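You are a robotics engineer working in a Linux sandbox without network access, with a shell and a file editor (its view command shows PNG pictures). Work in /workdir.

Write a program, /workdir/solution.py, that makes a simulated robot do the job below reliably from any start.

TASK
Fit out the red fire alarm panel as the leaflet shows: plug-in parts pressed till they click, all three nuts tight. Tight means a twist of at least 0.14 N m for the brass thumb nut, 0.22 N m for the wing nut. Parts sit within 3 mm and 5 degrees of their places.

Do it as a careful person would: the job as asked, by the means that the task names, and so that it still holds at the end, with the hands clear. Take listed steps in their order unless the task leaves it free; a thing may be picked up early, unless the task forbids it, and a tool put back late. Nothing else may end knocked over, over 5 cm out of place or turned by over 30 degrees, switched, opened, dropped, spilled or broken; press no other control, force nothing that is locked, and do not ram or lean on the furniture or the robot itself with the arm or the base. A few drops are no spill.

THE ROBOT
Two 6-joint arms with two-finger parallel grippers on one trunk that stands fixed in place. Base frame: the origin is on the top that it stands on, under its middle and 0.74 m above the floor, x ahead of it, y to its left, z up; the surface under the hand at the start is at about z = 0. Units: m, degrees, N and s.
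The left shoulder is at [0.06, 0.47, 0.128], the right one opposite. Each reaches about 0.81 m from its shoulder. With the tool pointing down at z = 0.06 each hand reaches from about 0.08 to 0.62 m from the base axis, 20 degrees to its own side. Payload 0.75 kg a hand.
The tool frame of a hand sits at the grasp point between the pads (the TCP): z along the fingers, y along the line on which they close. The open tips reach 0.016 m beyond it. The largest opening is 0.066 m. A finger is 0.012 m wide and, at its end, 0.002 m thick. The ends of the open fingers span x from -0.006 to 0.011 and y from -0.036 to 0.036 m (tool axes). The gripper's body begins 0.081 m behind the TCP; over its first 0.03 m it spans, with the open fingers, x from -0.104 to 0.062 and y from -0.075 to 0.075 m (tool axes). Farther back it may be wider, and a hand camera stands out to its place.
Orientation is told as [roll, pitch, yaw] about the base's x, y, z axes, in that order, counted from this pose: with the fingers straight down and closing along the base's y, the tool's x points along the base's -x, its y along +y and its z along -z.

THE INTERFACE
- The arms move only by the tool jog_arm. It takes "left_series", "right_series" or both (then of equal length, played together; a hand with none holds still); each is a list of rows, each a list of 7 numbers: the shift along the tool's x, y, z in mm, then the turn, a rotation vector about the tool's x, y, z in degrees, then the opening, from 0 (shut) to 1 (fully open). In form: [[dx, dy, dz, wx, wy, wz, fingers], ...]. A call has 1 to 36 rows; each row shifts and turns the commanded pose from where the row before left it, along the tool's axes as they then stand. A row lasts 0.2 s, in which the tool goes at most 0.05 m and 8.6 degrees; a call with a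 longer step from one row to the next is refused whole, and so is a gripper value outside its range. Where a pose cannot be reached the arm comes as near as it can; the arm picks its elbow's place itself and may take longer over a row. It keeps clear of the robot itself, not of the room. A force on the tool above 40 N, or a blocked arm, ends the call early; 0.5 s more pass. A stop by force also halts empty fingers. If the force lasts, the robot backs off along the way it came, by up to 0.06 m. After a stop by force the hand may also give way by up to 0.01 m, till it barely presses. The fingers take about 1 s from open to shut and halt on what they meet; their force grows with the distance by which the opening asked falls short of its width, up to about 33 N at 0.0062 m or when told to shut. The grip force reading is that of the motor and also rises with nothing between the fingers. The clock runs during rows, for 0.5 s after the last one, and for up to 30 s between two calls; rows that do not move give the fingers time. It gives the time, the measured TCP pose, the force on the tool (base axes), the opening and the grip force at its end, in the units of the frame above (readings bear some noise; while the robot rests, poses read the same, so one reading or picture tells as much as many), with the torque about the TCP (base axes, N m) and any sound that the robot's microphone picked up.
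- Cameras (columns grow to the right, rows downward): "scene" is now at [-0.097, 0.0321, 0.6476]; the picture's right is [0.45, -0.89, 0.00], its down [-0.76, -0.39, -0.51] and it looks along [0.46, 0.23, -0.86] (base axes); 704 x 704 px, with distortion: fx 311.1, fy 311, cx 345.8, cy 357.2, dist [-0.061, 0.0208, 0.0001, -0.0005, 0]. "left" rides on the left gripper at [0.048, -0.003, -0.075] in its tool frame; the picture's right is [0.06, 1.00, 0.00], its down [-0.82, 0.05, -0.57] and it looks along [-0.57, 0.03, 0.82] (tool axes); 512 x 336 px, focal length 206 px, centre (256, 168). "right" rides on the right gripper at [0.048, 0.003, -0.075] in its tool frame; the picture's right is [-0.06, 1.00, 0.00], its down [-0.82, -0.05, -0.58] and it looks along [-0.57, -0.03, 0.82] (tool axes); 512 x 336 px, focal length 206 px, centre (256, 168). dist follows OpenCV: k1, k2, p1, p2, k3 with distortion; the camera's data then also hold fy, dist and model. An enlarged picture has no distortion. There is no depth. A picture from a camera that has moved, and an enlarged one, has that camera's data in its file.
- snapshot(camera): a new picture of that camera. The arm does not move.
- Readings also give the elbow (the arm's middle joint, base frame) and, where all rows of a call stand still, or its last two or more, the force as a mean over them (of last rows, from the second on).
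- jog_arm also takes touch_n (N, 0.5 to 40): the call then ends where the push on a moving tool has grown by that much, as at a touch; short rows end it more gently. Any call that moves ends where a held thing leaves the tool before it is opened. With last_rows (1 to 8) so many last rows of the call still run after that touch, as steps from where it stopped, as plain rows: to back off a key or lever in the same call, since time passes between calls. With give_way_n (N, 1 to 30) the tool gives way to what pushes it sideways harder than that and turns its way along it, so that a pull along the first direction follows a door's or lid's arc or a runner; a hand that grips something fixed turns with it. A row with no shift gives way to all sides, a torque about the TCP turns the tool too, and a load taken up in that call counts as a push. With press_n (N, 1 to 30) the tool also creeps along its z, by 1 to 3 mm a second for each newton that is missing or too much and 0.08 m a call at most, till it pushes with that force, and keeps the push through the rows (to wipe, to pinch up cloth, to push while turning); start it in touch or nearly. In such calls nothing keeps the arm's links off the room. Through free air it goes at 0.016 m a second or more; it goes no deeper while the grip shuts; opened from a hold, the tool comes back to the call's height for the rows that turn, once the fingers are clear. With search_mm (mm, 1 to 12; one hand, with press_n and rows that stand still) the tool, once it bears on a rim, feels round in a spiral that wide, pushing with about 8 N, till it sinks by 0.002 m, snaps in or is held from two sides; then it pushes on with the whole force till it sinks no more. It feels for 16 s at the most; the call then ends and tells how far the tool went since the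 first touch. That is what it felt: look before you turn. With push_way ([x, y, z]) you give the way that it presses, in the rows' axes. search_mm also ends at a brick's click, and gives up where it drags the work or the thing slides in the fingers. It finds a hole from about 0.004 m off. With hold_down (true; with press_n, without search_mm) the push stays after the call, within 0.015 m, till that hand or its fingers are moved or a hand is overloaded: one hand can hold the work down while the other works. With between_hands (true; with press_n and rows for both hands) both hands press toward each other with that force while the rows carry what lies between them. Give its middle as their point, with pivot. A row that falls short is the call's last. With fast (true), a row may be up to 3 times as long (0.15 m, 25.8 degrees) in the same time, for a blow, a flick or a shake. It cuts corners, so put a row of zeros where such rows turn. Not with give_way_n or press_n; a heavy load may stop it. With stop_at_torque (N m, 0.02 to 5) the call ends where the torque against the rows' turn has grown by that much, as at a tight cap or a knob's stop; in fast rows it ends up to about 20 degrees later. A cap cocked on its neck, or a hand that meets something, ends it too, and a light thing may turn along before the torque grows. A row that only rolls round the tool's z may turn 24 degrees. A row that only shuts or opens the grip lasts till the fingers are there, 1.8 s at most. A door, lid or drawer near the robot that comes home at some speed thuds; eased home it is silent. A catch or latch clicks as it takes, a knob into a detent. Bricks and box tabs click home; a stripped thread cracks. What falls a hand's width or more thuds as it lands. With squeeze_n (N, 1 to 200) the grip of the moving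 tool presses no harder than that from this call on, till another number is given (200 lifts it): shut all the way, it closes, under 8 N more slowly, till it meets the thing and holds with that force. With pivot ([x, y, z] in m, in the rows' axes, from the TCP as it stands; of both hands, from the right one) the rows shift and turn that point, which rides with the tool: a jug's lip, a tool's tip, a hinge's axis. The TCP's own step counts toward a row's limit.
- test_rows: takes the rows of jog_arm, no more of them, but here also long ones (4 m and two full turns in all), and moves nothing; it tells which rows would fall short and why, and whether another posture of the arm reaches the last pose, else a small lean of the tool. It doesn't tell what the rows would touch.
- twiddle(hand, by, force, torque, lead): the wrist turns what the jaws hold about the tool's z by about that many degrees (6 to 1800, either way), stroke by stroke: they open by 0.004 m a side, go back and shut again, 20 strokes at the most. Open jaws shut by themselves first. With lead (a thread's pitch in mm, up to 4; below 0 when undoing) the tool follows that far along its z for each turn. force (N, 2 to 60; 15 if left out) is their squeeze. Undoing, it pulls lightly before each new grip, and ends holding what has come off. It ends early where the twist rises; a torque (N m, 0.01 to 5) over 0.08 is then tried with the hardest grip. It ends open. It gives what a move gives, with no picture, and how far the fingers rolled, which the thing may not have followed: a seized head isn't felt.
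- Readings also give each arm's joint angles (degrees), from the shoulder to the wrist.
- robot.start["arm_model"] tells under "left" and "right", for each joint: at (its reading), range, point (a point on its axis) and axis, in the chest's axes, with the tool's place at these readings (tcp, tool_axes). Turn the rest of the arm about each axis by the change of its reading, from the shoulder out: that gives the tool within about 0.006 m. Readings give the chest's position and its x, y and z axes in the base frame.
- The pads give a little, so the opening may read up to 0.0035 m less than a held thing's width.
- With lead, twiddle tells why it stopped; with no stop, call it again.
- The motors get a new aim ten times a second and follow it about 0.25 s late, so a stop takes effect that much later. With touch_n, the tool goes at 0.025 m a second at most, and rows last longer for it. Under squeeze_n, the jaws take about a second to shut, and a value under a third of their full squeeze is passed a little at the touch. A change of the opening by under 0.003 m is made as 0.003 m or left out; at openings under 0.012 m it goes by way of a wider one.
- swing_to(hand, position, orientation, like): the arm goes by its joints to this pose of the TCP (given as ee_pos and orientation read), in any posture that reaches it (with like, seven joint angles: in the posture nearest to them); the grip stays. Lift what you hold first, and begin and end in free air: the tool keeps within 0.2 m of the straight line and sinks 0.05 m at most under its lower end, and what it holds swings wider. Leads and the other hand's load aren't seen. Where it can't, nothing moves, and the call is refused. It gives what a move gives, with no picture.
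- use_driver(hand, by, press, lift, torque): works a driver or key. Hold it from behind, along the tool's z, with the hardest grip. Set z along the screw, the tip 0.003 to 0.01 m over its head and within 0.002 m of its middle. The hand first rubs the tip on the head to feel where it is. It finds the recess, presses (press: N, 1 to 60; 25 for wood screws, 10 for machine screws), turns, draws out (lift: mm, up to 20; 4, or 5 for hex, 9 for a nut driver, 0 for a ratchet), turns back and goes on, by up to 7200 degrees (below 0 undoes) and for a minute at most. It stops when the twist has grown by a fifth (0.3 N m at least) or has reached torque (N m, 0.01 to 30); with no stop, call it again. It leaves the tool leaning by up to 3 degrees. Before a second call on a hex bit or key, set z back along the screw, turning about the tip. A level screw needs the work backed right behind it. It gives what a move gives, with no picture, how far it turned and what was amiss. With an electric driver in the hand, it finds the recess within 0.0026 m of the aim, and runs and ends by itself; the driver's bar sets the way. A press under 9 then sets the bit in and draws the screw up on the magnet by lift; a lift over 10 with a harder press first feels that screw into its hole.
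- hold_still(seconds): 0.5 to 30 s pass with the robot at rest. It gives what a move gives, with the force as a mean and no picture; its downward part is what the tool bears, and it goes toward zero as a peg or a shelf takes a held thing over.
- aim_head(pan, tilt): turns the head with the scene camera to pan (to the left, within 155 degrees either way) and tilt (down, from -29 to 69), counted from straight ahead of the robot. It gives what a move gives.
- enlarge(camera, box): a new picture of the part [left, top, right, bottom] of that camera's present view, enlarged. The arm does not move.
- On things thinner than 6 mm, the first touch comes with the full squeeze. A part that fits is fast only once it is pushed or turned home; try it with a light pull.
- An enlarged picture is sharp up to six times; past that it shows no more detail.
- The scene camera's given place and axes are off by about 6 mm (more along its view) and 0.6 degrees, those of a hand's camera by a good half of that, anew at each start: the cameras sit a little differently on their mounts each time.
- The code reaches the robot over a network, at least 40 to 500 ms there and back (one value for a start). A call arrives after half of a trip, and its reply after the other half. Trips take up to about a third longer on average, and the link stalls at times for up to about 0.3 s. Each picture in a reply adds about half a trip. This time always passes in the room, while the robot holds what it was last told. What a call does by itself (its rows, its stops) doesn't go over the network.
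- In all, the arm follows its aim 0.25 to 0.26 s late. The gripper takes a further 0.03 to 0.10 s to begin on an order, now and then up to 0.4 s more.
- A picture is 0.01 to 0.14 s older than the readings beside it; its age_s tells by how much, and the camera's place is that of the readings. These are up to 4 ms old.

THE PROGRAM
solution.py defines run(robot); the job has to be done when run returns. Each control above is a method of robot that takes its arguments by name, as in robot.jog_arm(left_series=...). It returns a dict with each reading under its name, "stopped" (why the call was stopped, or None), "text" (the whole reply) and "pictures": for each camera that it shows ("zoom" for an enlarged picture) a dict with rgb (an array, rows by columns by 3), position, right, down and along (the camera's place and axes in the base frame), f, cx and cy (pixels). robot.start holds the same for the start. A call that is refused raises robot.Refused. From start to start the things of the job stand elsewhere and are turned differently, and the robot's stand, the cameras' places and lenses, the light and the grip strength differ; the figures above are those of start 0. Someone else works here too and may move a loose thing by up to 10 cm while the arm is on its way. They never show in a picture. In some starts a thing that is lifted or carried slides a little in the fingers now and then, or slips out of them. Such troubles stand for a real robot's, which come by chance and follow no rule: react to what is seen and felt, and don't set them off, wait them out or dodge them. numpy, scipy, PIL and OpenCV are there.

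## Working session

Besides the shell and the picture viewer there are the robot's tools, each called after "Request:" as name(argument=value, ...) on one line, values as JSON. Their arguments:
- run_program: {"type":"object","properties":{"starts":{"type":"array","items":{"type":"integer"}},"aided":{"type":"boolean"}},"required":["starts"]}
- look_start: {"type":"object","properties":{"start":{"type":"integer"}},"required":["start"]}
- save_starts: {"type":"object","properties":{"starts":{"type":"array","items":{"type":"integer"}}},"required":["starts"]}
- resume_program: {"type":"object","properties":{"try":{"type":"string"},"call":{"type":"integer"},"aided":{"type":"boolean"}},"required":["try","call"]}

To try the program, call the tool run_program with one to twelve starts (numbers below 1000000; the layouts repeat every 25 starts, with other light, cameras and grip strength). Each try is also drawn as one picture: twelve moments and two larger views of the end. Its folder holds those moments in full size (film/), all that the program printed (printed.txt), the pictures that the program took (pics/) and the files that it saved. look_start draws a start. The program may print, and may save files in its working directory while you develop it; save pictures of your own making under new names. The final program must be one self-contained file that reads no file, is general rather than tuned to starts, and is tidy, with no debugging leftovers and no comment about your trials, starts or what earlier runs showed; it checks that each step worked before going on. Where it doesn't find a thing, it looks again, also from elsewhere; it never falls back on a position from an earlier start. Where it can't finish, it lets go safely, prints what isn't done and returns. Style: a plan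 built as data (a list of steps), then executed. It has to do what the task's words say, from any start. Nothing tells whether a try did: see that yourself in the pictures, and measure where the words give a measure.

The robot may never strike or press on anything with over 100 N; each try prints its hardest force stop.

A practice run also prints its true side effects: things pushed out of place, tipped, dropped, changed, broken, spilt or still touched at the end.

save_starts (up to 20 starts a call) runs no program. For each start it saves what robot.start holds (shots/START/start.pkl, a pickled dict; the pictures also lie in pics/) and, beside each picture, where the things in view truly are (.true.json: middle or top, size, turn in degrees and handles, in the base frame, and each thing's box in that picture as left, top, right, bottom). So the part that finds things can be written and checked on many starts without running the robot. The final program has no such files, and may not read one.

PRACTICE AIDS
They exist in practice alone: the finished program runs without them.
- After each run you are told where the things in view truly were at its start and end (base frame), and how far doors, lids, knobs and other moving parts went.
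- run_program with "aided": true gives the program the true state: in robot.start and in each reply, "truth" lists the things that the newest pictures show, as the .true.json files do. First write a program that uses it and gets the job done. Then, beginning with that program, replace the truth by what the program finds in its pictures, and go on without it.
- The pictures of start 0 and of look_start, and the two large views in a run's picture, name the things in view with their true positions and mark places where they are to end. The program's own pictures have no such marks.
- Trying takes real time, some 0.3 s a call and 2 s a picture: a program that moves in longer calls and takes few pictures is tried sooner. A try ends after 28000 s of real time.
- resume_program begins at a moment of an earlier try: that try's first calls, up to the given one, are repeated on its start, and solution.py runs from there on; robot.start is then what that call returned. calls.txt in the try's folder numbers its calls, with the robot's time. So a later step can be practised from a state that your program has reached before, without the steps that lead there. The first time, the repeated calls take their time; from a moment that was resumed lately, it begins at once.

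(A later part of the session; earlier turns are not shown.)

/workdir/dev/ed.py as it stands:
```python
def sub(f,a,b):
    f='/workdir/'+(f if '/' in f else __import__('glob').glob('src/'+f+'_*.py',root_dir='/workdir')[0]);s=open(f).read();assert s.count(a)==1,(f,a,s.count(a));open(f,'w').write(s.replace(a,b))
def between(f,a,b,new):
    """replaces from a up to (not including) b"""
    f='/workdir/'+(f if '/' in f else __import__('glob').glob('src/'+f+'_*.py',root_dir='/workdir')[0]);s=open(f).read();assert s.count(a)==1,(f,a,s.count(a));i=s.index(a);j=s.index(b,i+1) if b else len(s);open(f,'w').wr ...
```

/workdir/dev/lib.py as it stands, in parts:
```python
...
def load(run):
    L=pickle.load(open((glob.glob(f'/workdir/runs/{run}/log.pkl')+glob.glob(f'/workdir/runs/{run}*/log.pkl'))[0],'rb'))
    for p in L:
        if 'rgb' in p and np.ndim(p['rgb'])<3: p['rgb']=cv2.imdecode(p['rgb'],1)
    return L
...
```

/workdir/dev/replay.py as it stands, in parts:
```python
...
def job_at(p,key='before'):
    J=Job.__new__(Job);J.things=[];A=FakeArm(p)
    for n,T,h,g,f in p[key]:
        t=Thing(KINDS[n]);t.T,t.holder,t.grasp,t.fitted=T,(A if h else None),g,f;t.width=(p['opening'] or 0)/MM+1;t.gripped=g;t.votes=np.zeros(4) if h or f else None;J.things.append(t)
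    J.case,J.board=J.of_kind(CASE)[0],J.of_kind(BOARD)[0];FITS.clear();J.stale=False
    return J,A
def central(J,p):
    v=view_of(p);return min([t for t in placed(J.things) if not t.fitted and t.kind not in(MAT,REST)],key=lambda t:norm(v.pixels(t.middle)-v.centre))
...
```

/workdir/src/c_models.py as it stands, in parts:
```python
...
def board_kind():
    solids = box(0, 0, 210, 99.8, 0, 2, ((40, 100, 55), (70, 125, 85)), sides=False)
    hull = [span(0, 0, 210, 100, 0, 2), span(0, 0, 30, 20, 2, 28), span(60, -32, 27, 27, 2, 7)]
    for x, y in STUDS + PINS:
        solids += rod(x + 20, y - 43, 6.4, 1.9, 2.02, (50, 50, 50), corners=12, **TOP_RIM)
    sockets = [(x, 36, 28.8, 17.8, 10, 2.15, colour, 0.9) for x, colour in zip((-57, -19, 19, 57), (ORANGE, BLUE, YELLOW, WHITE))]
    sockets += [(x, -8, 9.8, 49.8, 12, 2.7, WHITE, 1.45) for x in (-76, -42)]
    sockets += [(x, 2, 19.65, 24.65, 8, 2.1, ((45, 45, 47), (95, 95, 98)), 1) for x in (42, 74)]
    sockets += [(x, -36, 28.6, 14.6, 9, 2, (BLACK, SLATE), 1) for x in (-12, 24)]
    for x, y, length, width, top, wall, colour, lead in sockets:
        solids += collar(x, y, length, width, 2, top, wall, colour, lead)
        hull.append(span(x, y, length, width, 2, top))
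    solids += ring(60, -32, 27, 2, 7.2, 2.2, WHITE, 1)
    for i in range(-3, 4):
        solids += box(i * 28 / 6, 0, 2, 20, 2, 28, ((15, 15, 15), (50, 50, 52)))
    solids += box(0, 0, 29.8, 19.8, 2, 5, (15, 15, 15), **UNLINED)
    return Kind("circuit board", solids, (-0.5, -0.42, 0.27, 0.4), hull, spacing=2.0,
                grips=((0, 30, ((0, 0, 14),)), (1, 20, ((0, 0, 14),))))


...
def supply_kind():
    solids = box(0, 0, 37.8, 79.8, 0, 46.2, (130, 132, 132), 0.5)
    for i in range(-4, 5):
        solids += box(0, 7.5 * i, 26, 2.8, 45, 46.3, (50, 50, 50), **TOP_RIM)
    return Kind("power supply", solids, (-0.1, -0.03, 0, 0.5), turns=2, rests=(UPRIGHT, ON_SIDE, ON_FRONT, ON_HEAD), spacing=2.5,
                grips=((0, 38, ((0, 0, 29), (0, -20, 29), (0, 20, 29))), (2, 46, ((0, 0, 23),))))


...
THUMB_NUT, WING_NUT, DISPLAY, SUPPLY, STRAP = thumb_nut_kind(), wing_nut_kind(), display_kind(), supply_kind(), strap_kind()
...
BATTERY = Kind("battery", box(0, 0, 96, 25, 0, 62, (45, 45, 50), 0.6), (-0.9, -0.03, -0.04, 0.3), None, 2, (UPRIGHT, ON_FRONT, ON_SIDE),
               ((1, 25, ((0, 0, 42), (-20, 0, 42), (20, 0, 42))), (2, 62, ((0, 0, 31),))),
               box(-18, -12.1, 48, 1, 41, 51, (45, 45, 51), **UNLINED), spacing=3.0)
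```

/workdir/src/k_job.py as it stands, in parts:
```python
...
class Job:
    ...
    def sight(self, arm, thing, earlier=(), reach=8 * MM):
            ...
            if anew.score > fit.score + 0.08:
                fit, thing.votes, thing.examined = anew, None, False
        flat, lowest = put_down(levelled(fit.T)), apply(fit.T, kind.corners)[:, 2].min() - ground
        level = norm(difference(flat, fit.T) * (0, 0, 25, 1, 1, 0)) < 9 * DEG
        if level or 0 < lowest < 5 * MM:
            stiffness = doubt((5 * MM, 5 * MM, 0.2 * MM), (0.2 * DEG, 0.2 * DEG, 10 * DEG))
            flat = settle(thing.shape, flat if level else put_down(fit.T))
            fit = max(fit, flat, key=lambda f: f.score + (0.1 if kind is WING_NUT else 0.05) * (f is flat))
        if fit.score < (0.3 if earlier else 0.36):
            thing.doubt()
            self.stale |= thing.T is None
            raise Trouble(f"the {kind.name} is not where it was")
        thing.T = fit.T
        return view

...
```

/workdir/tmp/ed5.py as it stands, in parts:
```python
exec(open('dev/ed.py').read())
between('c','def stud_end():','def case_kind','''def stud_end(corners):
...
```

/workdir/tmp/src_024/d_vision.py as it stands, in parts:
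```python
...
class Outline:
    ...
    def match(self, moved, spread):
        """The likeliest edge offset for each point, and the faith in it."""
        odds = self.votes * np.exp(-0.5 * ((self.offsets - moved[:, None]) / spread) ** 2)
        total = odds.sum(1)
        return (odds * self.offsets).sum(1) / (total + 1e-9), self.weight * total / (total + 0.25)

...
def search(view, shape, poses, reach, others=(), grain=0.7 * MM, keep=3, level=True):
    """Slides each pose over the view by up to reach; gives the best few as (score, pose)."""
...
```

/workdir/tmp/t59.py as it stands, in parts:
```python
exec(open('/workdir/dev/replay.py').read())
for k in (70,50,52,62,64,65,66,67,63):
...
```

```bash
cd /workdir; grep -v "swing\| n=\|cal \|grip" runs/024_start52/trace.txt | cut -c1-200 | sed -n '/survey #88/,/STEP 18/p' | head -50; cat dev/show.py; python3 dev/show.py 024_start52 57 58 70 77 78 90
```

```text
 survey #88 missing []
 route battery l station  cost 20.3 w=62 cpu 55
 * examine
  sight #90 [0.14, 0.75, 0.75, 0.75] [-8.6 -6.  12.7 -2.8  0.3 -2.8] at [386.4 380.9  28.8] low 0.1
   marks None [12.  0. -9.  0.] FLIP
 route battery l station  cost 20.4 w=62 cpu 56
 * pick
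  sight #91 [0.82, 0.82, 0.82, 0.8] [ 0.   0.6  0.2 -0.2  0.2 -0.1] at [386.4 381.5  29. ] low 0.2
   marks [12.  0. -9.  0.] [ 24.   0. -16.   0.] 
  sight #92 [0.81, 0.8] [-0.1 -0.  -0.  -0.   0.2 -0. ] at [386.3 381.5  29. ] low 0.3
  held #93 [0.88] [1.  0.2 0.2 0.2 0.2 0.1] o=61.5
 route battery l station  cost 7.4 w=62 cpu 58
 * set_down
  held #94 [0.81] [-0.  -0.   0.1  0.1  0.4  0.2] o=61.5
  let go [ 0.   0.   0.1 -0.2  0.1  0.2]
 route battery r seat  cost 3.9 w=25 cpu 58
 * pick
  sight #95 [0.73, 0.74, 0.75, 0.7] [ 0.   1.5  0.1  0.2 -0.1  0.6] at [ 319.6 -159.4   53.7] low 5.6
   marks [ 24.   0. -16.   0.] [ 24.   0. -16.   0.] 
  sight #96 [0.61, 0.62] [ 0.   0.2  0.  -0.  -0.  -0.6] at [ 319.6 -159.3   53.7] low 5.6
  held #97 [0.88] [ 0.3 -0.   0.6 -0.  -0.3 -0.2] o=24.6
 route battery r seat  cost 2.1 w=25 cpu 59
 * insert
  held #98 [0.76] [ 0.3 -0.  -0.1 -0.3  0.1  0.1] o=24.6
   marks [ 24.   0. -16.   0.] [ 24.   0. -16.   0.] 
  panel #98 [(0.68, 134), (0.92, 48)] [-0.7 -0.1  0.5  0.   0.  -0.1]
  held #99 [0.76] [-0.4  0.   0.2  0.   0.  -0.1] o=24.6
  panel #99 [(0.72, 267), (0.88, 118)] [-0.3 -0.2  0.5  0.   0.1  0. ]
  held #100 [0.77] [ 0.2 -0.  -0.  -0.   0.1  0.1] o=24.6
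  entered h -0.6 tilt 45
  let go [ 0.3  0.3 -0.6 -0.1  0.3 -0.5]
  panel #101 [(0.78, 177), (0.87, 114)] [ 0.  -0.9 -1.5 -0.2  0.1 -0. ]
  seated #101 [0.63] [-0.1 -0.4  0.3] 0.6 lean [1.3]
STEP 18 strap 0.0482s
"""show.py RUN idx [idx..] [RUN idx..]; idx suffix: b=before state, n=no overlay; -> tmp/a.jpg"""
exec(open('/workdir/dev/lib.py').read())
KINDS={k.name:k for k in list(globals().values()) if isinstance(k,Kind)}
def bodies(p,key):
    out=[]
    for n,T,h,g,f in p.get(key,p['before']):
        if h==p['side'] and h: out.append((KINDS[n].shape,p['tool']@g))
        elif T is not None and not h and n not in('leaflet',): out.append((KINDS[n].shape,T))
    return out
def picture(p,mode=''):
    v=view_of(p);B=[] if 'n' in mode else [b for b in bodies(p,'before' if 'b' in mode else 'after') if v.inside(v.pixels(apply(b[1],b[0].points))).any()]
    im=draw(v,B,1);return cv2.resize(im,(512,336)) if im.shape[0]!=336 and 's' not in mode else im
if __name__=='__main__':
    ims=[]
    for a in sys.argv[1:]:
        if 'start' in a: L=load(a);continue
        i=int(a.rstrip('bns'));im=picture(L[i],a);cv2.putText(im,a+' '+L[i].get('tag',''),(4,14),0,.5,(255,255,0));ims.append(im)
    n=2 if len(ims)<5 else 3;ims+=[0*ims[0]]*(-len(ims)%n)
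    cv2.imwrite('/workdir/tmp/a.jpg',np.vstack([np.hstack(ims[i:i+n]) for i in range(0,len(ims),n)])[...,::-1],[1,90])
```

View /workdir/tmp/a.jpg

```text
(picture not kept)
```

```bash
cd /workdir; cat src/i_survey.py
```

```text
# ---------------------------------------------------------------------------
# Finding things: pictures are laid onto a map of the bench, on which colour and edges tell where to look closer.
# ---------------------------------------------------------------------------

SUPPORTS, FACING_ROBOT = (MAT, REST, CASE, BOARD), (LEAFLET, NEIGHBOUR)
WORKPLACE_HALF_WIDTH = 0.57
ROBOT_BLOCKS = blocks(np.eye(4), spans([span(5, 0, 100, 100, 0, 15), span(-20, 0, 100, 66, 0, 250)]
                                       + [span(60, y, *size) for y in (-470, 470)
                                          for size in ((204, 130, 0, 12), (130, 204, 0, 12), (124, 124, 0, 100))]))


class Thing:
    """One thing on the bench. T is its pose, or None while that is not known.

    While a hand holds it, grasp is its pose in the tool's frame, and gripped that pose as it was planned."""

    def __init__(self, kind):
        self.kind, self.T = kind, None
        self.votes, self.examined, self.fitted, self.wound, self.secured = None, False, False, False, False
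        self.holder, self.grasp, self.gripped, self.width, self.askew = None, None, None, 0, False
        self.last_seen, self.bound_for, self.misses, self.failures = None, None, [], 0

    def doubt(self):
        """It was not seen where it should be: it is looked at once more if it had been examined, else sought."""
        if not self.examined:
            self.misses.append(self.middle)
            self.last_seen, self.T = self.T, None
        self.examined = False

    @property
    def shape(self):
        """A block's marks count once it is known which way up it is."""
        return self.kind.shape if self.kind.marked and self.votes is None else self.kind.close

    @property
    def middle(self):
        return apply(self.T, self.kind.middle)

    @property
    def body(self):
        return self.shape, self.T

    @property
    def blocks(self):
        return blocks(self.T, self.kind.hull)


def placed(things):
    return [thing for thing in things if thing.T is not None and not thing.holder]


def bodies_near(things, point, reach=0.07):
    return [t.body for t in placed(things) if norm(t.middle - point) < reach + norm(t.kind.size) / 2]


def ground_at(things, point):
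    """The height of what a loose part at this spot would lie on."""
    levels = [0.0]
    for thing in placed(things):
        if thing.kind in SUPPORTS and (np.abs(apply(inverse(thing.T), point)[:2]) < thing.kind.hull[0, 3:5]).all():
            levels.append(thing.T[2, 3] + 2 * thing.kind.hull[0, 5])
    return max(levels)


class Survey:
    CELL, LEVEL, CORNER, CELLS = 1.5 * MM, 0.01, np.array([-0.02, -0.64]), (489, 1060)
    GOOD, FAIR, SURE = 0.33, 0.42, 0.52

    def __init__(self, views, things):
        self.views, self.things = views, things
        self.points = self.point(np.moveaxis(np.indices(self.CELLS, np.float32), 0, -1))
        self.source, margin = np.full(self.CELLS, -1, np.int8), np.zeros(self.CELLS, np.float32)
        tones = np.zeros((*self.CELLS, 3), np.float32)
        for i, view in enumerate(views):
            pixels = view.pixels(self.points)
            inside = np.minimum(pixels, np.array([view.width, view.height]) - 1 - pixels).min(2)
            better = (inside > margin) & (view.depth(self.points) > 0.03) & ~view.behind(view.screens, pixels, 9)
            tones[better], margin[better], self.source[better] = view.sample(view.tones, pixels)[better], inside[better], i
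        self.seen = cv2.erode((self.source >= 0).astype(np.uint8), np.ones((5, 5))) > 0
        self.edges = edge_maps(tones, 0.012 + views[0].grain)
        bare = self.seen & ~self.covered(placed(things)) & (np.abs(self.points[..., 0] - 0.3) < 0.25)
        self.bench = np.median(tones[bare if bare.any() else self.seen], axis=0)
        self.tints = self.tint(tones)

    def point(self, cells):
        flat = self.CORNER.astype(np.float32) + np.float32(self.CELL) * cells
        return np.concatenate([flat, np.full_like(flat[..., :1], self.LEVEL)], -1)

    def tint(self, tones):
        return (tones - self.bench) @ np.array([[1 / 3, 1, 0], [1 / 3, -1, 1], [1 / 3, 0, -1]], np.float32)

    def paint(self, outlines, filled):
        """The cells onto which the cameras see these sets of points."""
        result = np.zeros(self.CELLS, bool)
        for i, view in enumerate(self.views):
            mask, eye = np.zeros(self.CELLS, np.uint8), view.T[:3, 3]
            for points in outlines:
                flat = eye + (points - eye) * ((eye[2] - self.LEVEL) / np.maximum(eye[2] - points[:, 2:], 0.05))
                cells = np.rint((flat[:, :2] - self.CORNER) / self.CELL).astype(np.int32)
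                if filled:
                    cv2.fillConvexPoly(mask, cv2.convexHull(cells[:, ::-1]), 1)
                else:
                    mask[tuple(cells[((cells >= 0) & (cells < self.CELLS)).all(1)].T)] = 1
            result |= (self.source == i) & (mask if filled else cv2.dilate(mask, np.ones((4, 4)))).astype(bool)
        return result

    def covered(self, things):
        return self.paint(corners_of(np.vstack([ROBOT_BLOCKS, *(thing.blocks for thing in things)])), True)

    def enclosure(self, free):
        """How far each cell is ringed, at the distance of a small part's outline, by edges."""
        sides = []
        for k, edges in enumerate(self.edges):
            way = np.array([math.cos(k * math.pi / 8), math.sin(k * math.pi / 8)])

            def stroke(start, end):
                ends = (tuple(int(round(v)) for v in 11 + at) for at in (start, end))
                return cv2.line(np.zeros((23, 23), np.uint8), *ends, 1)

            along = stroke(3 * way[::-1] * (1, -1), 3 * way[::-1] * (-1, 1))[8:15, 8:15].astype(np.float32)
            edges = cv2.filter2D(edges * free, -1, along / along.sum())
            sides.append([cv2.dilate(edges, stroke(4 * sign * way, 10.5 * sign * way), borderValue=0) for sign in (-1, 1)])
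        rings = [(sum(four) - np.maximum.reduce(four)) / 3 for four in (sides[k] + sides[k + 4] for k in range(4))]
        return cv2.GaussianBlur(np.maximum.reduce(rings), (0, 0), 2)

    def oddness(self, free):
        """How much each cell differs from the bench, or from the flat thing, that lies beneath it."""
        zones, result = np.zeros(self.CELLS, np.int8), np.zeros(self.CELLS, np.float32)
        for i, thing in enumerate((t for t in placed(self.things) if t.kind in SUPPORTS), 1):
            zones[self.paint(corners_of(thing.blocks[:1]), True)] = i
        for i in np.unique(zones[free]):
            plain = zone = free & (zones == i)
            for limit in (0.3, 0.12, 0.12):
                share = cv2.blur(plain.astype(np.float32), (45, 45))[..., None] + 1e-4
                change = np.linalg.norm(self.tints - cv2.blur(self.tints * plain[..., None], (45, 45)) / share, axis=2)
                plain = zone & (change < limit)
            result[zone] = (change ** 4 / (change ** 4 + 0.11 ** 4))[zone]
        return result

    @staticmethod
    def likeness(kind, tints):
        """How well tints go with a kind of thing; where it glares, its colour is washed out."""
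        leeway = np.array([kind.tint[3], *[0.06 + 0.17 * norm(kind.tint[1:3])] * 2], np.float32)
        usual = [kind.tint[:3], kind.tint[:3] * (1, 0.2, 0.65) + (0.7, 0, 0)][:1 + (kind is THUMB_NUT)]
        return np.exp(-0.5 * np.min([(((tints - tint.astype(np.float32)) / leeway) ** 2).sum(-1) for tint in usual], 0))

    def cue(self, kind, free):
        """For each cell, how likely a thing of this kind is there, and for a flat one how it would be turned."""
        alike, texture = self.likeness(kind, self.tints), np.maximum.reduce(self.edges)
        if kind.size.max() < CARD.size.max():
            unlined = ~self.paint([apply(t.T, t.kind.shape.points) for t in placed(self.things) if t.kind in SUPPORTS], False)
            odd = np.abs(cv2.GaussianBlur(alike * self.oddness(free & unlined), (0, 0), 6))
            return np.sqrt(odd) * (self.enclosure(free & unlined) + 0.01) * free, None
        if kind in (SUPPLY, DISPLAY, BATTERY, CARD):
            marks = np.sqrt(alike) * texture if kind in (SUPPLY, DISPLAY) else alike
            return cv2.GaussianBlur(marks * free, (0, 0), kind.size.max() / 5 / self.CELL) * free, None
        marks = np.where(free, texture if kind is LEAFLET else np.sqrt(alike), 0.3 * (kind is REST))
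        coarse = cv2.resize(marks, None, fx=1 / 3, fy=1 / 3, interpolation=cv2.INTER_AREA)
        half = kind.size[:2] * (1, 2.8 if kind is LEAFLET else 1) / 2
        reach = int(norm(half + 0.02) / self.CELL / 3)
        grid = np.moveaxis(np.indices((2 * reach + 1,) * 2) - reach, 0, -1) * 3 * self.CELL
        yaws, matches = (np.arange(-98, -81, 4) if kind in FACING_ROBOT else np.arange(0, 180, 4)) * DEG, []
        for yaw in yaws:
            beyond = (np.abs(grid @ turn(z=yaw)[:2, :2]) - half).max(2)
            template = (beyond < 0) - 1.0 * ((beyond > 0) & (beyond < 0.02))
            matches.append(cv2.filter2D(coarse, -1, template.astype(np.float32), borderType=cv2.BORDER_CONSTANT))
        return tuple(cv2.resize(m, self.CELLS[::-1], interpolation=cv2.INTER_NEAREST)
                     for m in (np.max(matches, 0), yaws[np.argmax(matches, 0)]))

    def best_views(self, point):
        return sorted(self.views, key=lambda v: -np.min([p := v.pixels(point), (v.width, v.height) - p]))

    def settle(self, kind, T, others):
        """Fits a thing from a rough pose; its score counts edges and colour."""
        radius, leaning = norm(kind.size) / 2, kind is BOARD or np.abs(T[2, :3]).max() < math.cos(3 * DEG)
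        views = self.best_views(apply(T, kind.middle))
        views = [view for view in views if norm(view.T[:3, 3] - views[0].T[:3, 3]) < MM][:1 if radius < 0.1 else 2]
        tips = 4 * DEG if leaning or radius < 0.045 else 0.4 * DEG
        stiffness = doubt((0.01, 0.01, 6 * MM if leaning and radius > 0.03 else 1.5 * MM), (tips, tips, 0.2))
        fit = refine(views, kind.shape, T, stiffness, others, (4, 2.2, 1.3) if radius < 0.06 else (9, 5, 2.5, 1.3))
        fit.score -= borrowed(views[0], kind.shape, fit.T, others) if kind.grips else 0
        spots = apply(fit.T, kind.middle + kind.size * np.random.default_rng(0).uniform(-0.45, 0.45, (150, 3)))
        pixels = views[0].pixels(spots)
        pixels = pixels[views[0].inside(pixels)]
        pixels = pixels[views[0].cast(pixels, [(kind.shape, fit.T), *others])[1] == 0]
        alike = self.likeness(kind, self.tint(views[0].sample(views[0].tones, pixels))) if len(pixels) > 20 else [0]
        fit.score *= min(1.0, float(np.percentile(alike, 75)) / 0.5) ** 0.5
        return fit

    def locate(self, kind, spot, view, yaw, anyhow):
        """The best fit of a thing near a spot of the map, lying as it mostly does or anyhow."""
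        others = [] if kind is CASE else bodies_near(self.things, spot)
        radius, poses = norm(kind.size) / 2, []
        for rest in kind.rests if anyhow or kind in (THUMB_NUT, WING_NUT) else kind.rests[:1]:
            ground = 8 * MM if kind is BOARD else 0 if yaw is not None else ground_at(self.things, spot)
            height = apply(kind.resting(rest, 0, 0, ground), kind.middle)[2]
            x, y, _ = view.on_level(view.pixels(spot), min(height, 0.015) if kind in SUPPORTS else height)
            whole = 360 / max(kind.turns if abs(rest[2, 2]) > 0.9 else 1, 2 if kind.marked or kind in FACING_ROBOT else 1)
            if yaw is None:
                yaws = np.arange(0, whole, 15 if radius < 0.03 else 10) * DEG
            else:
                yaws = yaw + np.add.outer(np.arange(0, whole, 180), (-3, 0, 3)).ravel() * DEG
            poses += [kind.resting(turn(z=a) @ rest, x, y, ground) for a in yaws]
        reach, grain = min(12 * MM + 0.3 * radius, 0.03), max(0.9 * MM, radius / 40)
        starts = search(view, kind.shape, poses, reach, others, grain, keep=4 if yaw is None else 2)
        starts = [T for score, T in starts if score > 0.8 * starts[0][0]]
        if kind is BOARD:
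            starts = [T @ turn(y=a * DEG) for T in starts[:1] for a in (0, 7, -7)] + starts[1:]
        fit = max((self.settle(kind, T, others) for T in starts), key=lambda f: f.score, default=Fit(None))
        if anyhow and kind.grips and 0.15 < fit.score < self.SURE:
            fit = fit_leaning(view, kind.shape, fit, lambda T: self.settle(kind, T, others), others, grain)
        return fit

    def confirm(self, thing):
        """Checks that a thing is still about where it was; forgets its place if it is not."""
        kind, view, T, thing.T = thing.kind, self.best_views(thing.middle)[0], thing.T, None
        others = [] if kind in SUPPORTS else bodies_near(self.things, T[:3, 3])
        starts = search(view, kind.shape, [T], 5 * MM + 0.06 * kind.size.max(), others, 1.2 * MM, keep=1)
        fit = self.settle(kind, starts[0][1], others) if starts else Fit(None)
        thing.T, thing.last_seen = fit.T if fit.score > self.GOOD else None, T

    def spots(self, kind, anywhere):
        """Where to look for a thing of this kind, the likeliest first: (point, view, yaw)."""
        beneath = () if kind in SUPPORTS else SUPPORTS if anywhere else (MAT, REST)
        free = self.seen & ~self.covered([t for t in placed(self.things) if t.kind not in beneath])
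        for centre in [t for t in placed(self.things) if t.kind in (CASE, LEAFLET) and kind is not NEIGHBOUR][-1:]:
            free &= np.abs(self.points[..., 1] - centre.T[1, 3]) < WORKPLACE_HALF_WIDTH
        cue, yaws = self.cue(kind, free)
        apart = int(np.clip(0.3 * kind.size.max(), 0.012, 0.035) / self.CELL)
        if yaws is None:
            cue = cue * (cue == cv2.dilate(cue, np.ones((apart, apart))))
        while cue.max() > 0:
            cell = np.unravel_index(cue.argmax(), cue.shape)
            cv2.circle(cue, (int(cell[1]), int(cell[0])), apart, 0, -1)
            yield self.points[cell].astype(float), self.views[self.source[cell]], None if yaws is None else yaws[cell]

    def find(self, thing, least_score, anywhere=False, tries=None):
        """Looks for a thing where and how it mostly lies, or else in every way."""
        kind, best = thing.kind, Fit(None, least_score)
        enough = self.FAIR if kind in (*SUPPORTS, NEIGHBOUR) else self.SURE
        for spot, view, yaw in itertools.islice(self.spots(kind, anywhere), tries or (9 if anywhere else 5)):
            fit = self.locate(kind, spot, view, yaw, anywhere)
            if fit.score > best.score:
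                middle = apply(fit.T, kind.middle)
                fit.score -= 0.08 * sum(norm(p - middle) < 0.014 for p in thing.misses)
                taken = any(norm(t.middle - middle) < 0.012 for t in placed(self.things) if t.kind not in SUPPORTS)
                best = fit if fit.score > best.score and not taken else best
            if best.T is not None and best.score > enough:
                break
        thing.T, thing.votes, thing.examined = best.T, None, False
```

```bash
cd /workdir; cat > tmp/t60.py <<'EOF'
exec(open('/workdir/dev/replay.py').read())
import re
S=collections.defaultdict(list)
for d in sorted(glob.glob('/workdir/runs/02[134]_*')):
    run=os.path.basename(d);L=load(run)
    for m in re.finditer(r'sight #(\d+) \[([^\]]*)\]',open(d+'/trace.txt').read()):
        i=int(m[1])
        if i>=len(L): continue
        p=L[i];J,A=job_at(p,'after');t=central(J,p);sc=list(map(float,m[2].split(',')))
        S[t.kind.name].append((max(sc),run[2:].replace('_start','/'),i))
for k,v in S.items():
    v.sort();print(k,len(v),np.percentile([a[0] for a in v],[5,25,50]).round(2),' '.join(f'{a}@{r}#{i}' for a,r,i in v[:(14 if k in('battery','power supply','display','strap','circuit board') else 3)]))
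EOF
python3 tmp/t60.py
```

```text
neighbour 65 [0.54 0.64 0.71] 0.45@3/37#155 0.49@3/33#149 0.51@4/69#71
circuit board 68 [0.55 0.6  0.64] 0.44@4/52#74 0.53@3/42#41 0.54@3/42#43 0.55@3/42#42 0.56@1/23#41 0.57@1/13#43 0.57@1/21#41 0.57@1/21#43 0.57@1/23#42 0.57@1/23#43 0.57@3/39#43 0.59@1/13#42 0.59@1/16#41 0.59@1/21#42
thumb nut 119 [0.55 0.66 0.72] 0.41@3/41#74 0.47@3/41#73 0.48@1/13#50
white plug 148 [0.48 0.62 0.72] 0.4@1/14#138 0.44@3/33#134 0.45@1/13#136
orange plug 108 [0.58 0.69 0.74] 0.47@1/18#102 0.51@1/14#103 0.52@1/14#99
blue plug 124 [0.56 0.66 0.73] 0.43@1/20#106 0.49@1/14#110 0.49@3/39#98
yellow plug 103 [0.59 0.68 0.74] 0.43@1/20#117 0.44@3/45#129 0.45@3/39#117
buzzer 84 [0.56 0.67 0.72] 0.53@3/37#198 0.54@1/22#212 0.56@3/27#197
card 93 [0.55 0.67 0.72] 0.41@1/13#133 0.43@3/33#86 0.47@3/41#181
leaflet 18 [0.53 0.7  0.74] 0.44@1/14#332 0.55@1/14#137 0.58@1/20#317
battery 238 [0.5  0.71 0.78] 0.4@1/18#341 0.41@1/18#320 0.42@4/52#78 0.43@1/18#317 0.43@1/18#326 0.44@1/18#316 0.45@1/18#336 0.46@1/18#328 0.47@1/20#276 0.48@1/18#344 0.48@4/52#75 0.49@1/18#315 0.5@1/18#311 0.5@1/18#330
strap 130 [0.48 0.73 0.79] 0.43@1/22#142 0.46@1/22#151 0.47@1/22#134 0.47@3/45#141 0.48@1/14#182 0.48@1/20#129 0.48@3/24#130 0.48@3/24#264 0.49@3/24#129 0.5@1/22#150 0.5@3/42#152 0.51@1/22#135 0.51@3/39#168 0.52@3/45#140
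display 128 [0.54 0.73 0.79] 0.41@3/39#128 0.43@4/68#50 0.44@3/27#169 0.45@4/68#62 0.51@1/17#162 0.53@3/39#127 0.54@1/14#206 0.54@3/42#326 0.56@1/17#161 0.58@1/22#239 0.59@3/42#325 0.6@3/32#130 0.62@3/41#210 0.65@3/27#80
relay 252 [0.46 0.57 0.64] 0.39@3/42#208 0.41@1/16#244 0.41@1/20#177
fuse 295 [0.56 0.66 0.73] 0.41@1/20#233 0.44@3/42#52 0.45@1/13#234
power supply 101 [0.61 0.74 0.79] 0.44@4/52#70 0.45@3/42#156 0.49@1/20#153 0.51@3/45#165 0.53@3/42#155 0.61@1/22#198 0.61@3/33#204 0.66@1/16#177 0.67@3/37#218 0.67@3/40#268 0.69@3/27#229 0.7@1/16#288 0.7@1/18#289 0.7@1/20#254
wing nut 294 [0.5  0.57 0.62] 0.39@1/20#374 0.4@4/67#102 0.43@4/66#84
```

```bash
cd /workdir; cat > tmp/t60.py <<'EOF'
import re,glob,collections,os,numpy as np
S=collections.defaultdict(list)
for d in sorted(glob.glob('/workdir/runs/02[134]_*')):
    run=os.path.basename(d)
    for l in open(d+'/trace.txt'):
        if m:=re.match(r' route (.*) [lr] s',l): kind=m[1]
        if m:=re.search(r'sight #(\d+) \[([^\]]*)\].*low (.*)',l):
            S[kind].append((max(map(float,m[2].split(','))),run[2:].replace('_start','/'),m[1],float(m[3])))
for k,v in S.items():
    v.sort();print(k,len(v),np.percentile([a[0] for a in v],[5,25,50]).round(2),' '.join(f'{a}@{r}#{i}' for a,r,i,_ in v[:(32 if k=='battery' else 6 if k in('power supply','display','strap','circuit board') else 3)]))
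    print('     low:',' '.join(f'{z}({a})@{r}#{i}' for a,r,i,z in v if z<-3.5 or z>12))
EOF
python3 tmp/t60.py
```

```text
circuit board 67 [0.56 0.6  0.64] 0.53@3/42#41 0.54@3/42#43 0.55@3/42#42 0.56@1/23#41 0.57@1/13#43 0.57@1/21#41
     low: 16.7(0.57)@3/39#43 16.9(0.59)@3/39#42 16.3(0.6)@3/39#41 16.2(0.63)@1/14#43 15.3(0.63)@1/20#42 16.4(0.64)@1/14#41 16.0(0.64)@1/14#42 14.9(0.64)@1/20#41 15.4(0.64)@1/20#43 15.3(0.66)@3/24#42 15.6(0.66)@3/24#43 14.9(0.66)@3/32#52 14.6(0.66)@3/32#53 15.3(0.66)@3/45#51 15.2(0.67)@3/45#53 15.1(0.68)@3/45#52 16.0(0.7)@3/24#41 14.6(0.7)@3/32#51
thumb nut 142 [0.52 0.67 0.74] 0.41@3/41#74 0.44@3/42#52 0.47@3/41#73
     low: 
orange plug 158 [0.59 0.7  0.74] 0.43@3/33#86 0.47@1/18#102 0.51@1/14#103
     low: 
blue plug 137 [0.57 0.66 0.73] 0.43@1/20#106 0.49@1/14#110 0.49@3/39#98
     low: 
yellow plug 128 [0.59 0.68 0.73] 0.43@1/20#117 0.44@3/45#129 0.45@3/39#117
     low: 
white plug 178 [0.46 0.54 0.67] 0.4@1/14#138 0.41@1/13#133 0.41@3/39#128
     low: 21.0(0.68)@1/13#147 20.4(0.72)@1/13#145 21.2(0.74)@1/13#146
card 139 [0.59 0.67 0.72] 0.47@3/41#181 0.49@1/20#153 0.49@3/33#149
     low: 
relay 285 [0.46 0.56 0.63] 0.39@3/42#208 0.41@1/16#244 0.41@1/20#177
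     low: -5.3(0.47)@1/16#199
buzzer 65 [0.56 0.67 0.72] 0.53@3/37#198 0.54@1/22#212 0.56@3/27#197
     low: 
fuse 272 [0.6  0.68 0.74] 0.41@1/20#233 0.45@1/13#234 0.47@1/18#260
     low: 
display 90 [0.69 0.76 0.81] 0.54@3/42#326 0.59@3/42#325 0.66@3/27#240 0.66@4/52#43 0.69@3/44#236 0.69@3/45#243
     low: 
power supply 81 [0.71 0.77 0.81] 0.67@3/40#268 0.7@1/16#288 0.7@1/18#289 0.7@1/20#254 0.71@1/18#284 0.71@3/40#266
     low: 
battery 224 [0.46 0.71 0.78] 0.4@1/18#341 0.41@1/18#320 0.42@4/52#78 0.43@1/18#317 0.43@1/18#326 0.43@4/68#50 0.44@1/18#316 0.44@4/52#70 0.44@4/52#74 0.45@1/18#336 0.45@4/68#62 0.46@1/18#328 0.47@1/20#276 0.48@1/18#344 0.48@4/52#75 0.49@1/18#315 0.5@1/18#311 0.5@1/18#330 0.5@1/18#335 0.51@1/18#334 0.51@4/52#71 0.52@1/18#323 0.56@1/18#324 0.56@1/18#338 0.57@1/18#314 0.57@1/18#319 0.57@1/18#325 0.58@4/52#77 0.6@3/43#255 0.61@1/18#329 0.61@1/20#284 0.62@1/22#277
     low: -29.2(0.44)@4/52#70 -25.1(0.57)@1/18#314 -10.9(0.57)@1/18#319 -3.8(0.57)@1/18#325
strap 99 [0.74 0.79 0.82] 0.48@3/24#264 0.7@4/49#62 0.71@1/13#279 0.72@4/66#61 0.73@4/70#69 0.74@1/13#278
     low: 
wing nut 295 [0.49 0.57 0.62] 0.39@1/20#374 0.4@4/67#102 0.43@4/66#84
     low: -4.7(0.47)@4/67#88 -4.1(0.52)@3/45#333 -3.7(0.66)@3/42#404
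```

```bash
cd /workdir; python3 - <<'EOF'
exec(open('dev/ed.py').read())
sub('k',"if fit.score < (0.3 if earlier else 0.36):","if fit.score < (0.3 if earlier else 0.5 if kind in (BATTERY, SUPPLY) else 0.36):")
EOF
for k in 49 64 70; do echo == $k; grep -v "swing\|cal " runs/024_start$k/trace.txt | cut -c1-170 | sed -n '/STEP 19/,/TROUBLE/p' | tail -14;  grep "sight #" runs/024_start$k/trace.txt | sed 's/\[[^]]*\]//' | tail -12 | head -7| cut -c1-100; done; python3 dev/show.py 024_start49 73 74n 024_start64 71 72n 024_start70 81 83
```

```text
== 49
 * pick
   284s r n=11 d=[40.8 10.7 -6.7] err=[-1.5  2.1 -1.3  0.1  0.2  0.4] F=[0.3 2.6 4.6]   
  sight #72 [0.72, 0.72, 0.72, 0.66] [-0.5  0.2 -0.1 -0.  -0.1 -0.2] at [ 375.9 -232.3   13.4] low 5.8
   287s r n=3 d=[  0.6  -1.5 -19.4] err=[ 0.1 -1.3 -1.2  0.   0.3 -0.3] F=[1.3 2.2 4.8]   
  sight #73 [0.71, 0.66] [ 0.1 -0.1 -0.1 -0.  -0.2  0. ] at [ 376.  -232.3   13.3] low 5.7
   288s r n=1 d=[ 0.1  1.7 -1.4] err=[ 0.1  0.5  0.6  0.2 -0.1  0.2] F=[0.7 2.2 5.7]   
   289s r n=1 d=[-0.6  0.2 -6.7] err=[-0.4  0.7  0.3  0.1 -0.  -0.2] F=[2.7 2.2 5.2]   
   290s r n=1 d=[-0.1 -0.4 -7.6] err=[-0.4  0.3 -0.6  0.  -0.2 -0. ] F=[0.9 3.1 5.1]   
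   291s r n=1 d=[-0.1 -0.1 -4.5] err=[-0.6  0.2 -0.7 -0.2 -0.1 -0.1] F=[-1.7 -0.1  4.7]   
   292s r n=1 d=[-0.1  0.3 -0.3] err=[-0.1  0.3  2.2  0.2 -0.2 -0. ] F=[-2.4  0.7 13.6] push=2  
   293s r n=1 d=[-0.5 -0.4  0.1] err=[-0.5 -0.4  0.1 -0.1  0.2 -0.1] F=[ 1.5 -3.  -3.5]   
   grip 0 -> 0.0 23.7 moved [ 0.9  1.6  5.3  0.7 -0.8 -0.1] 
   grip 42 -> 42.6 0.1 moved [-0.5  0.  -0.5  0.2  0.2  0. ] 
TROUBLE the fingers missed the wing nut #73 [0.71, 0.66]
  sight #60  [-0.4 -1.8  2.6 -0.   1.6  0.3] at [459.8 -96.1   8.7] low 1.3
  sight #61  [-0.1  0.7 -2.5  0.2 -1.4 -0.2] at [459.7 -95.4   6.2] low 0.1
  sight #62  [ 0.4 -0.2  0.2 -0.  -0.   0. ] at [460.1 -95.6   6.3] low 0.3
  sight #71  [-1.3  4.4  0.1  0.2  1.1 -0.6] at [ 376.4 -232.5   13.4] low 5.8
  sight #72  [-0.5  0.2 -0.1 -0.  -0.1 -0.2] at [ 375.9 -232.3   13.4] low 5.8
  sight #73  [ 0.1 -0.1 -0.1 -0.  -0.2  0. ] at [ 376.  -232.3   13.3] low 5.7
  sight #87  [ 0.6 -1.2  0.1 -0.1  1.1  0.6] at [ 396.6 -216.3   12.1] low 6.0
== 64
 * pick
   323s r n=8 d=[62.9 14.  -5.7] err=[ 2.4 -0.2 -0.2  0.1 -0.4  0.1] F=[-13.6 -15.6  -1.6]   
  sight #70 [0.68, 0.68, 0.68, 0.64] [ 0.1 -0.1 -0.1 -0.   0.1 -0. ] at [307.6 -65.1  13.3] low 5.7
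   326s r n=3 d=[ -1.3   0.7 -20.3] err=[ 0.4  0.7  0.3  0.1 -0.1 -0.1] F=[1.3 0.  4.6]   
  sight #71 [0.67, 0.64] [-0.1 -0.1 -0.  -0.   0.   0. ] at [307.6 -65.2  13.2] low 5.6
   328s r n=1 d=[-0.2 -0.4 -6.5] err=[ 0.3  0.4  0.5  0.3 -0.2  0.1] F=[2.6 4.2 4.3]   
   329s r n=1 d=[-0.1 -0.7 -6.4] err=[ 0.2 -0.3  0.6 -0.1 -0.1 -0.1] F=[-0.2  0.2  4.1]   
   330s r n=1 d=[-0.2 -0.4 -6.7] err=[-0.  -0.6  0.3 -0.1  0.1  0. ] F=[3.2 1.9 4.4]   
   331s r n=1 d=[-0.   0.4 -1.2] err=[-0.   0.4  1.3  0.1 -0.1  0. ] F=[ 3.8  3.  10.3] push=2  
   333s r n=1 d=[0. 0. 0.] err=[ 0.   0.   2.5 -0.   0.1 -0.1] F=[ 1.9  0.4 11.5] push=2  
   334s r n=1 d=[-0.  -0.1  0.1] err=[-0.  -0.1  0.1 -0.1 -0.  -0. ] F=[-4.6 -5.3 -2.1]   
   grip 0 -> 0.0 25.7 moved [ 0.5 -0.2  0.4  0.  -0.1  0.1] 
   grip 42 -> 42.3 0.2 moved [ 0.2  0.2 -0.1  0.  -0.1 -0. ] 
TROUBLE the fingers missed the wing nut #71 [0.67, 0.64]
  sight #59  [-1.3  3.6  2.   1.   0.4  0.3] at [434.1 301.2   8.7] low 1.8
  sight #60  [ 0.2  0.7 -0.2 -0.1 -0.1 -0.2] at [434.2 301.9   8.5] low 1.7
  sight #61  [ 0.1 -0.2  0.2 -0.4  0.   0. ] at [434.3 301.6   8.7] low 2.1
  sight #69  [-0.5  0.   0.2 -5.5 -0.3 -2.4] at [307.5 -65.   13.4] low 5.8
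  sight #70  [ 0.1 -0.1 -0.1 -0.   0.1 -0. ] at [307.6 -65.1  13.3] low 5.7
  sight #71  [-0.1 -0.1 -0.  -0.   0.   0. ] at [307.6 -65.2  13.2] low 5.6
  sight #85  [-0.1  1.1  0.1  1.9 -1.7 -0.2] at [267.3 -87.2  13.1] low 5.5
== 70
  sight #80 [0.63, 0.62, 0.62, 0.56] [ 0.2 -0.6  0.3 -0.9 -0.2 -0. ] at [ 478.3 -151.6   12.6] low 5.0
   277s r n=3 d=[ -1.3   1.3 -21.3] err=[-0.9  0.7  0.6  0.1 -0.2  0.4] F=[1.9 0.5 4.6]   
  sight #81 [0.62, 0.56] [ 0.   0.   0.2  0.  -0.  -0. ] at [ 478.3 -151.6   12.9] low 5.3
   278s r n=1 d=[ 0.3 -1.7 -4.3] err=[-0.7 -1.  -0.9 -0.2  0.3  0.1] F=[-6.4 -4.1  2.1]   
   278s r n=1 d=[ 0.4  0.2 -0.2] err=[-0.3 -0.8 -0.2 -0.1  0.1 -0.3] F=[-5.  -4.4  2.5]   
   279s r n=1 d=[ 0.3  1.  -7.6] err=[ 0.1  0.2 -0.6 -0.1 -0.1 -0.1] F=[-2.7 -2.8  3.8]   
   280s r n=1 d=[ 0.9 -0.  -5.2] err=[ 0.9  0.2  0.7  0.3 -0.2 -0.1] F=[2.1 1.5 5.1]   
   281s r n=1 d=[-1.2 -1.1 -3.1] err=[-0.3 -0.9 -2.4 -0.1  0.3 -0.1] F=[-10.3  -8.4   0.9]   
   282s r n=1 d=[ 0.2  0.4 -0.9] err=[ 0.2  0.4  1.6 -0.1 -0.1  0.2] F=[ 1.9  0.6 13.6] push=2  
   283s r n=1 d=[0. 0. 0.] err=[-0.   0.   2.5  0.  -0.   0. ] F=[-0.1 -1.1 13.4] push=2  
   284s r n=1 d=[0.9 0.5 1.7] err=[ 0.9  0.5  1.7  0.  -0.2  0.1] F=[-10.   -7.4  -3.7]   
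   grip 0 -> 2.1 27.0 moved [ 0.7 -0.5  0.3 -0.   0.  -0.2] 
   grip 42 -> 42.1 0.1 moved [ 0.3 -0.1  0.2 -0.1 -0.1  0.1] 
TROUBLE the fingers missed the wing nut #81 [0.62, 0.56]
  sight #69  [ 0.1  1.8  2.5  0.7  0.8 -0.1] at [495.8 155.8   8.7] low 1.6
  sight #70  [-0.2  0.   0.7  0.  -0.1  0.1] at [495.6 155.8   9.3] low 2.3
  sight #71  [ 0.1  0.  -0.4  0.  -0.3 -0. ] at [495.8 155.8   8.9] low 1.9
  sight #79  [-5.8  2.   4.8  2.   1.7  1.3] at [ 478.1 -151.    12.3] low 4.8
  sight #80  [ 0.2 -0.6  0.3 -0.9 -0.2 -0. ] at [ 478.3 -151.6   12.6] low 5.0
  sight #81  [ 0.   0.   0.2  0.  -0.  -0. ] at [ 478.3 -151.6   12.9] low 5.3
  sight #83  [ 16.2   9.3  -2.7  17.8  96.4 -72. ] at [ 494.5 -142.3   10.2] low 0.9
```

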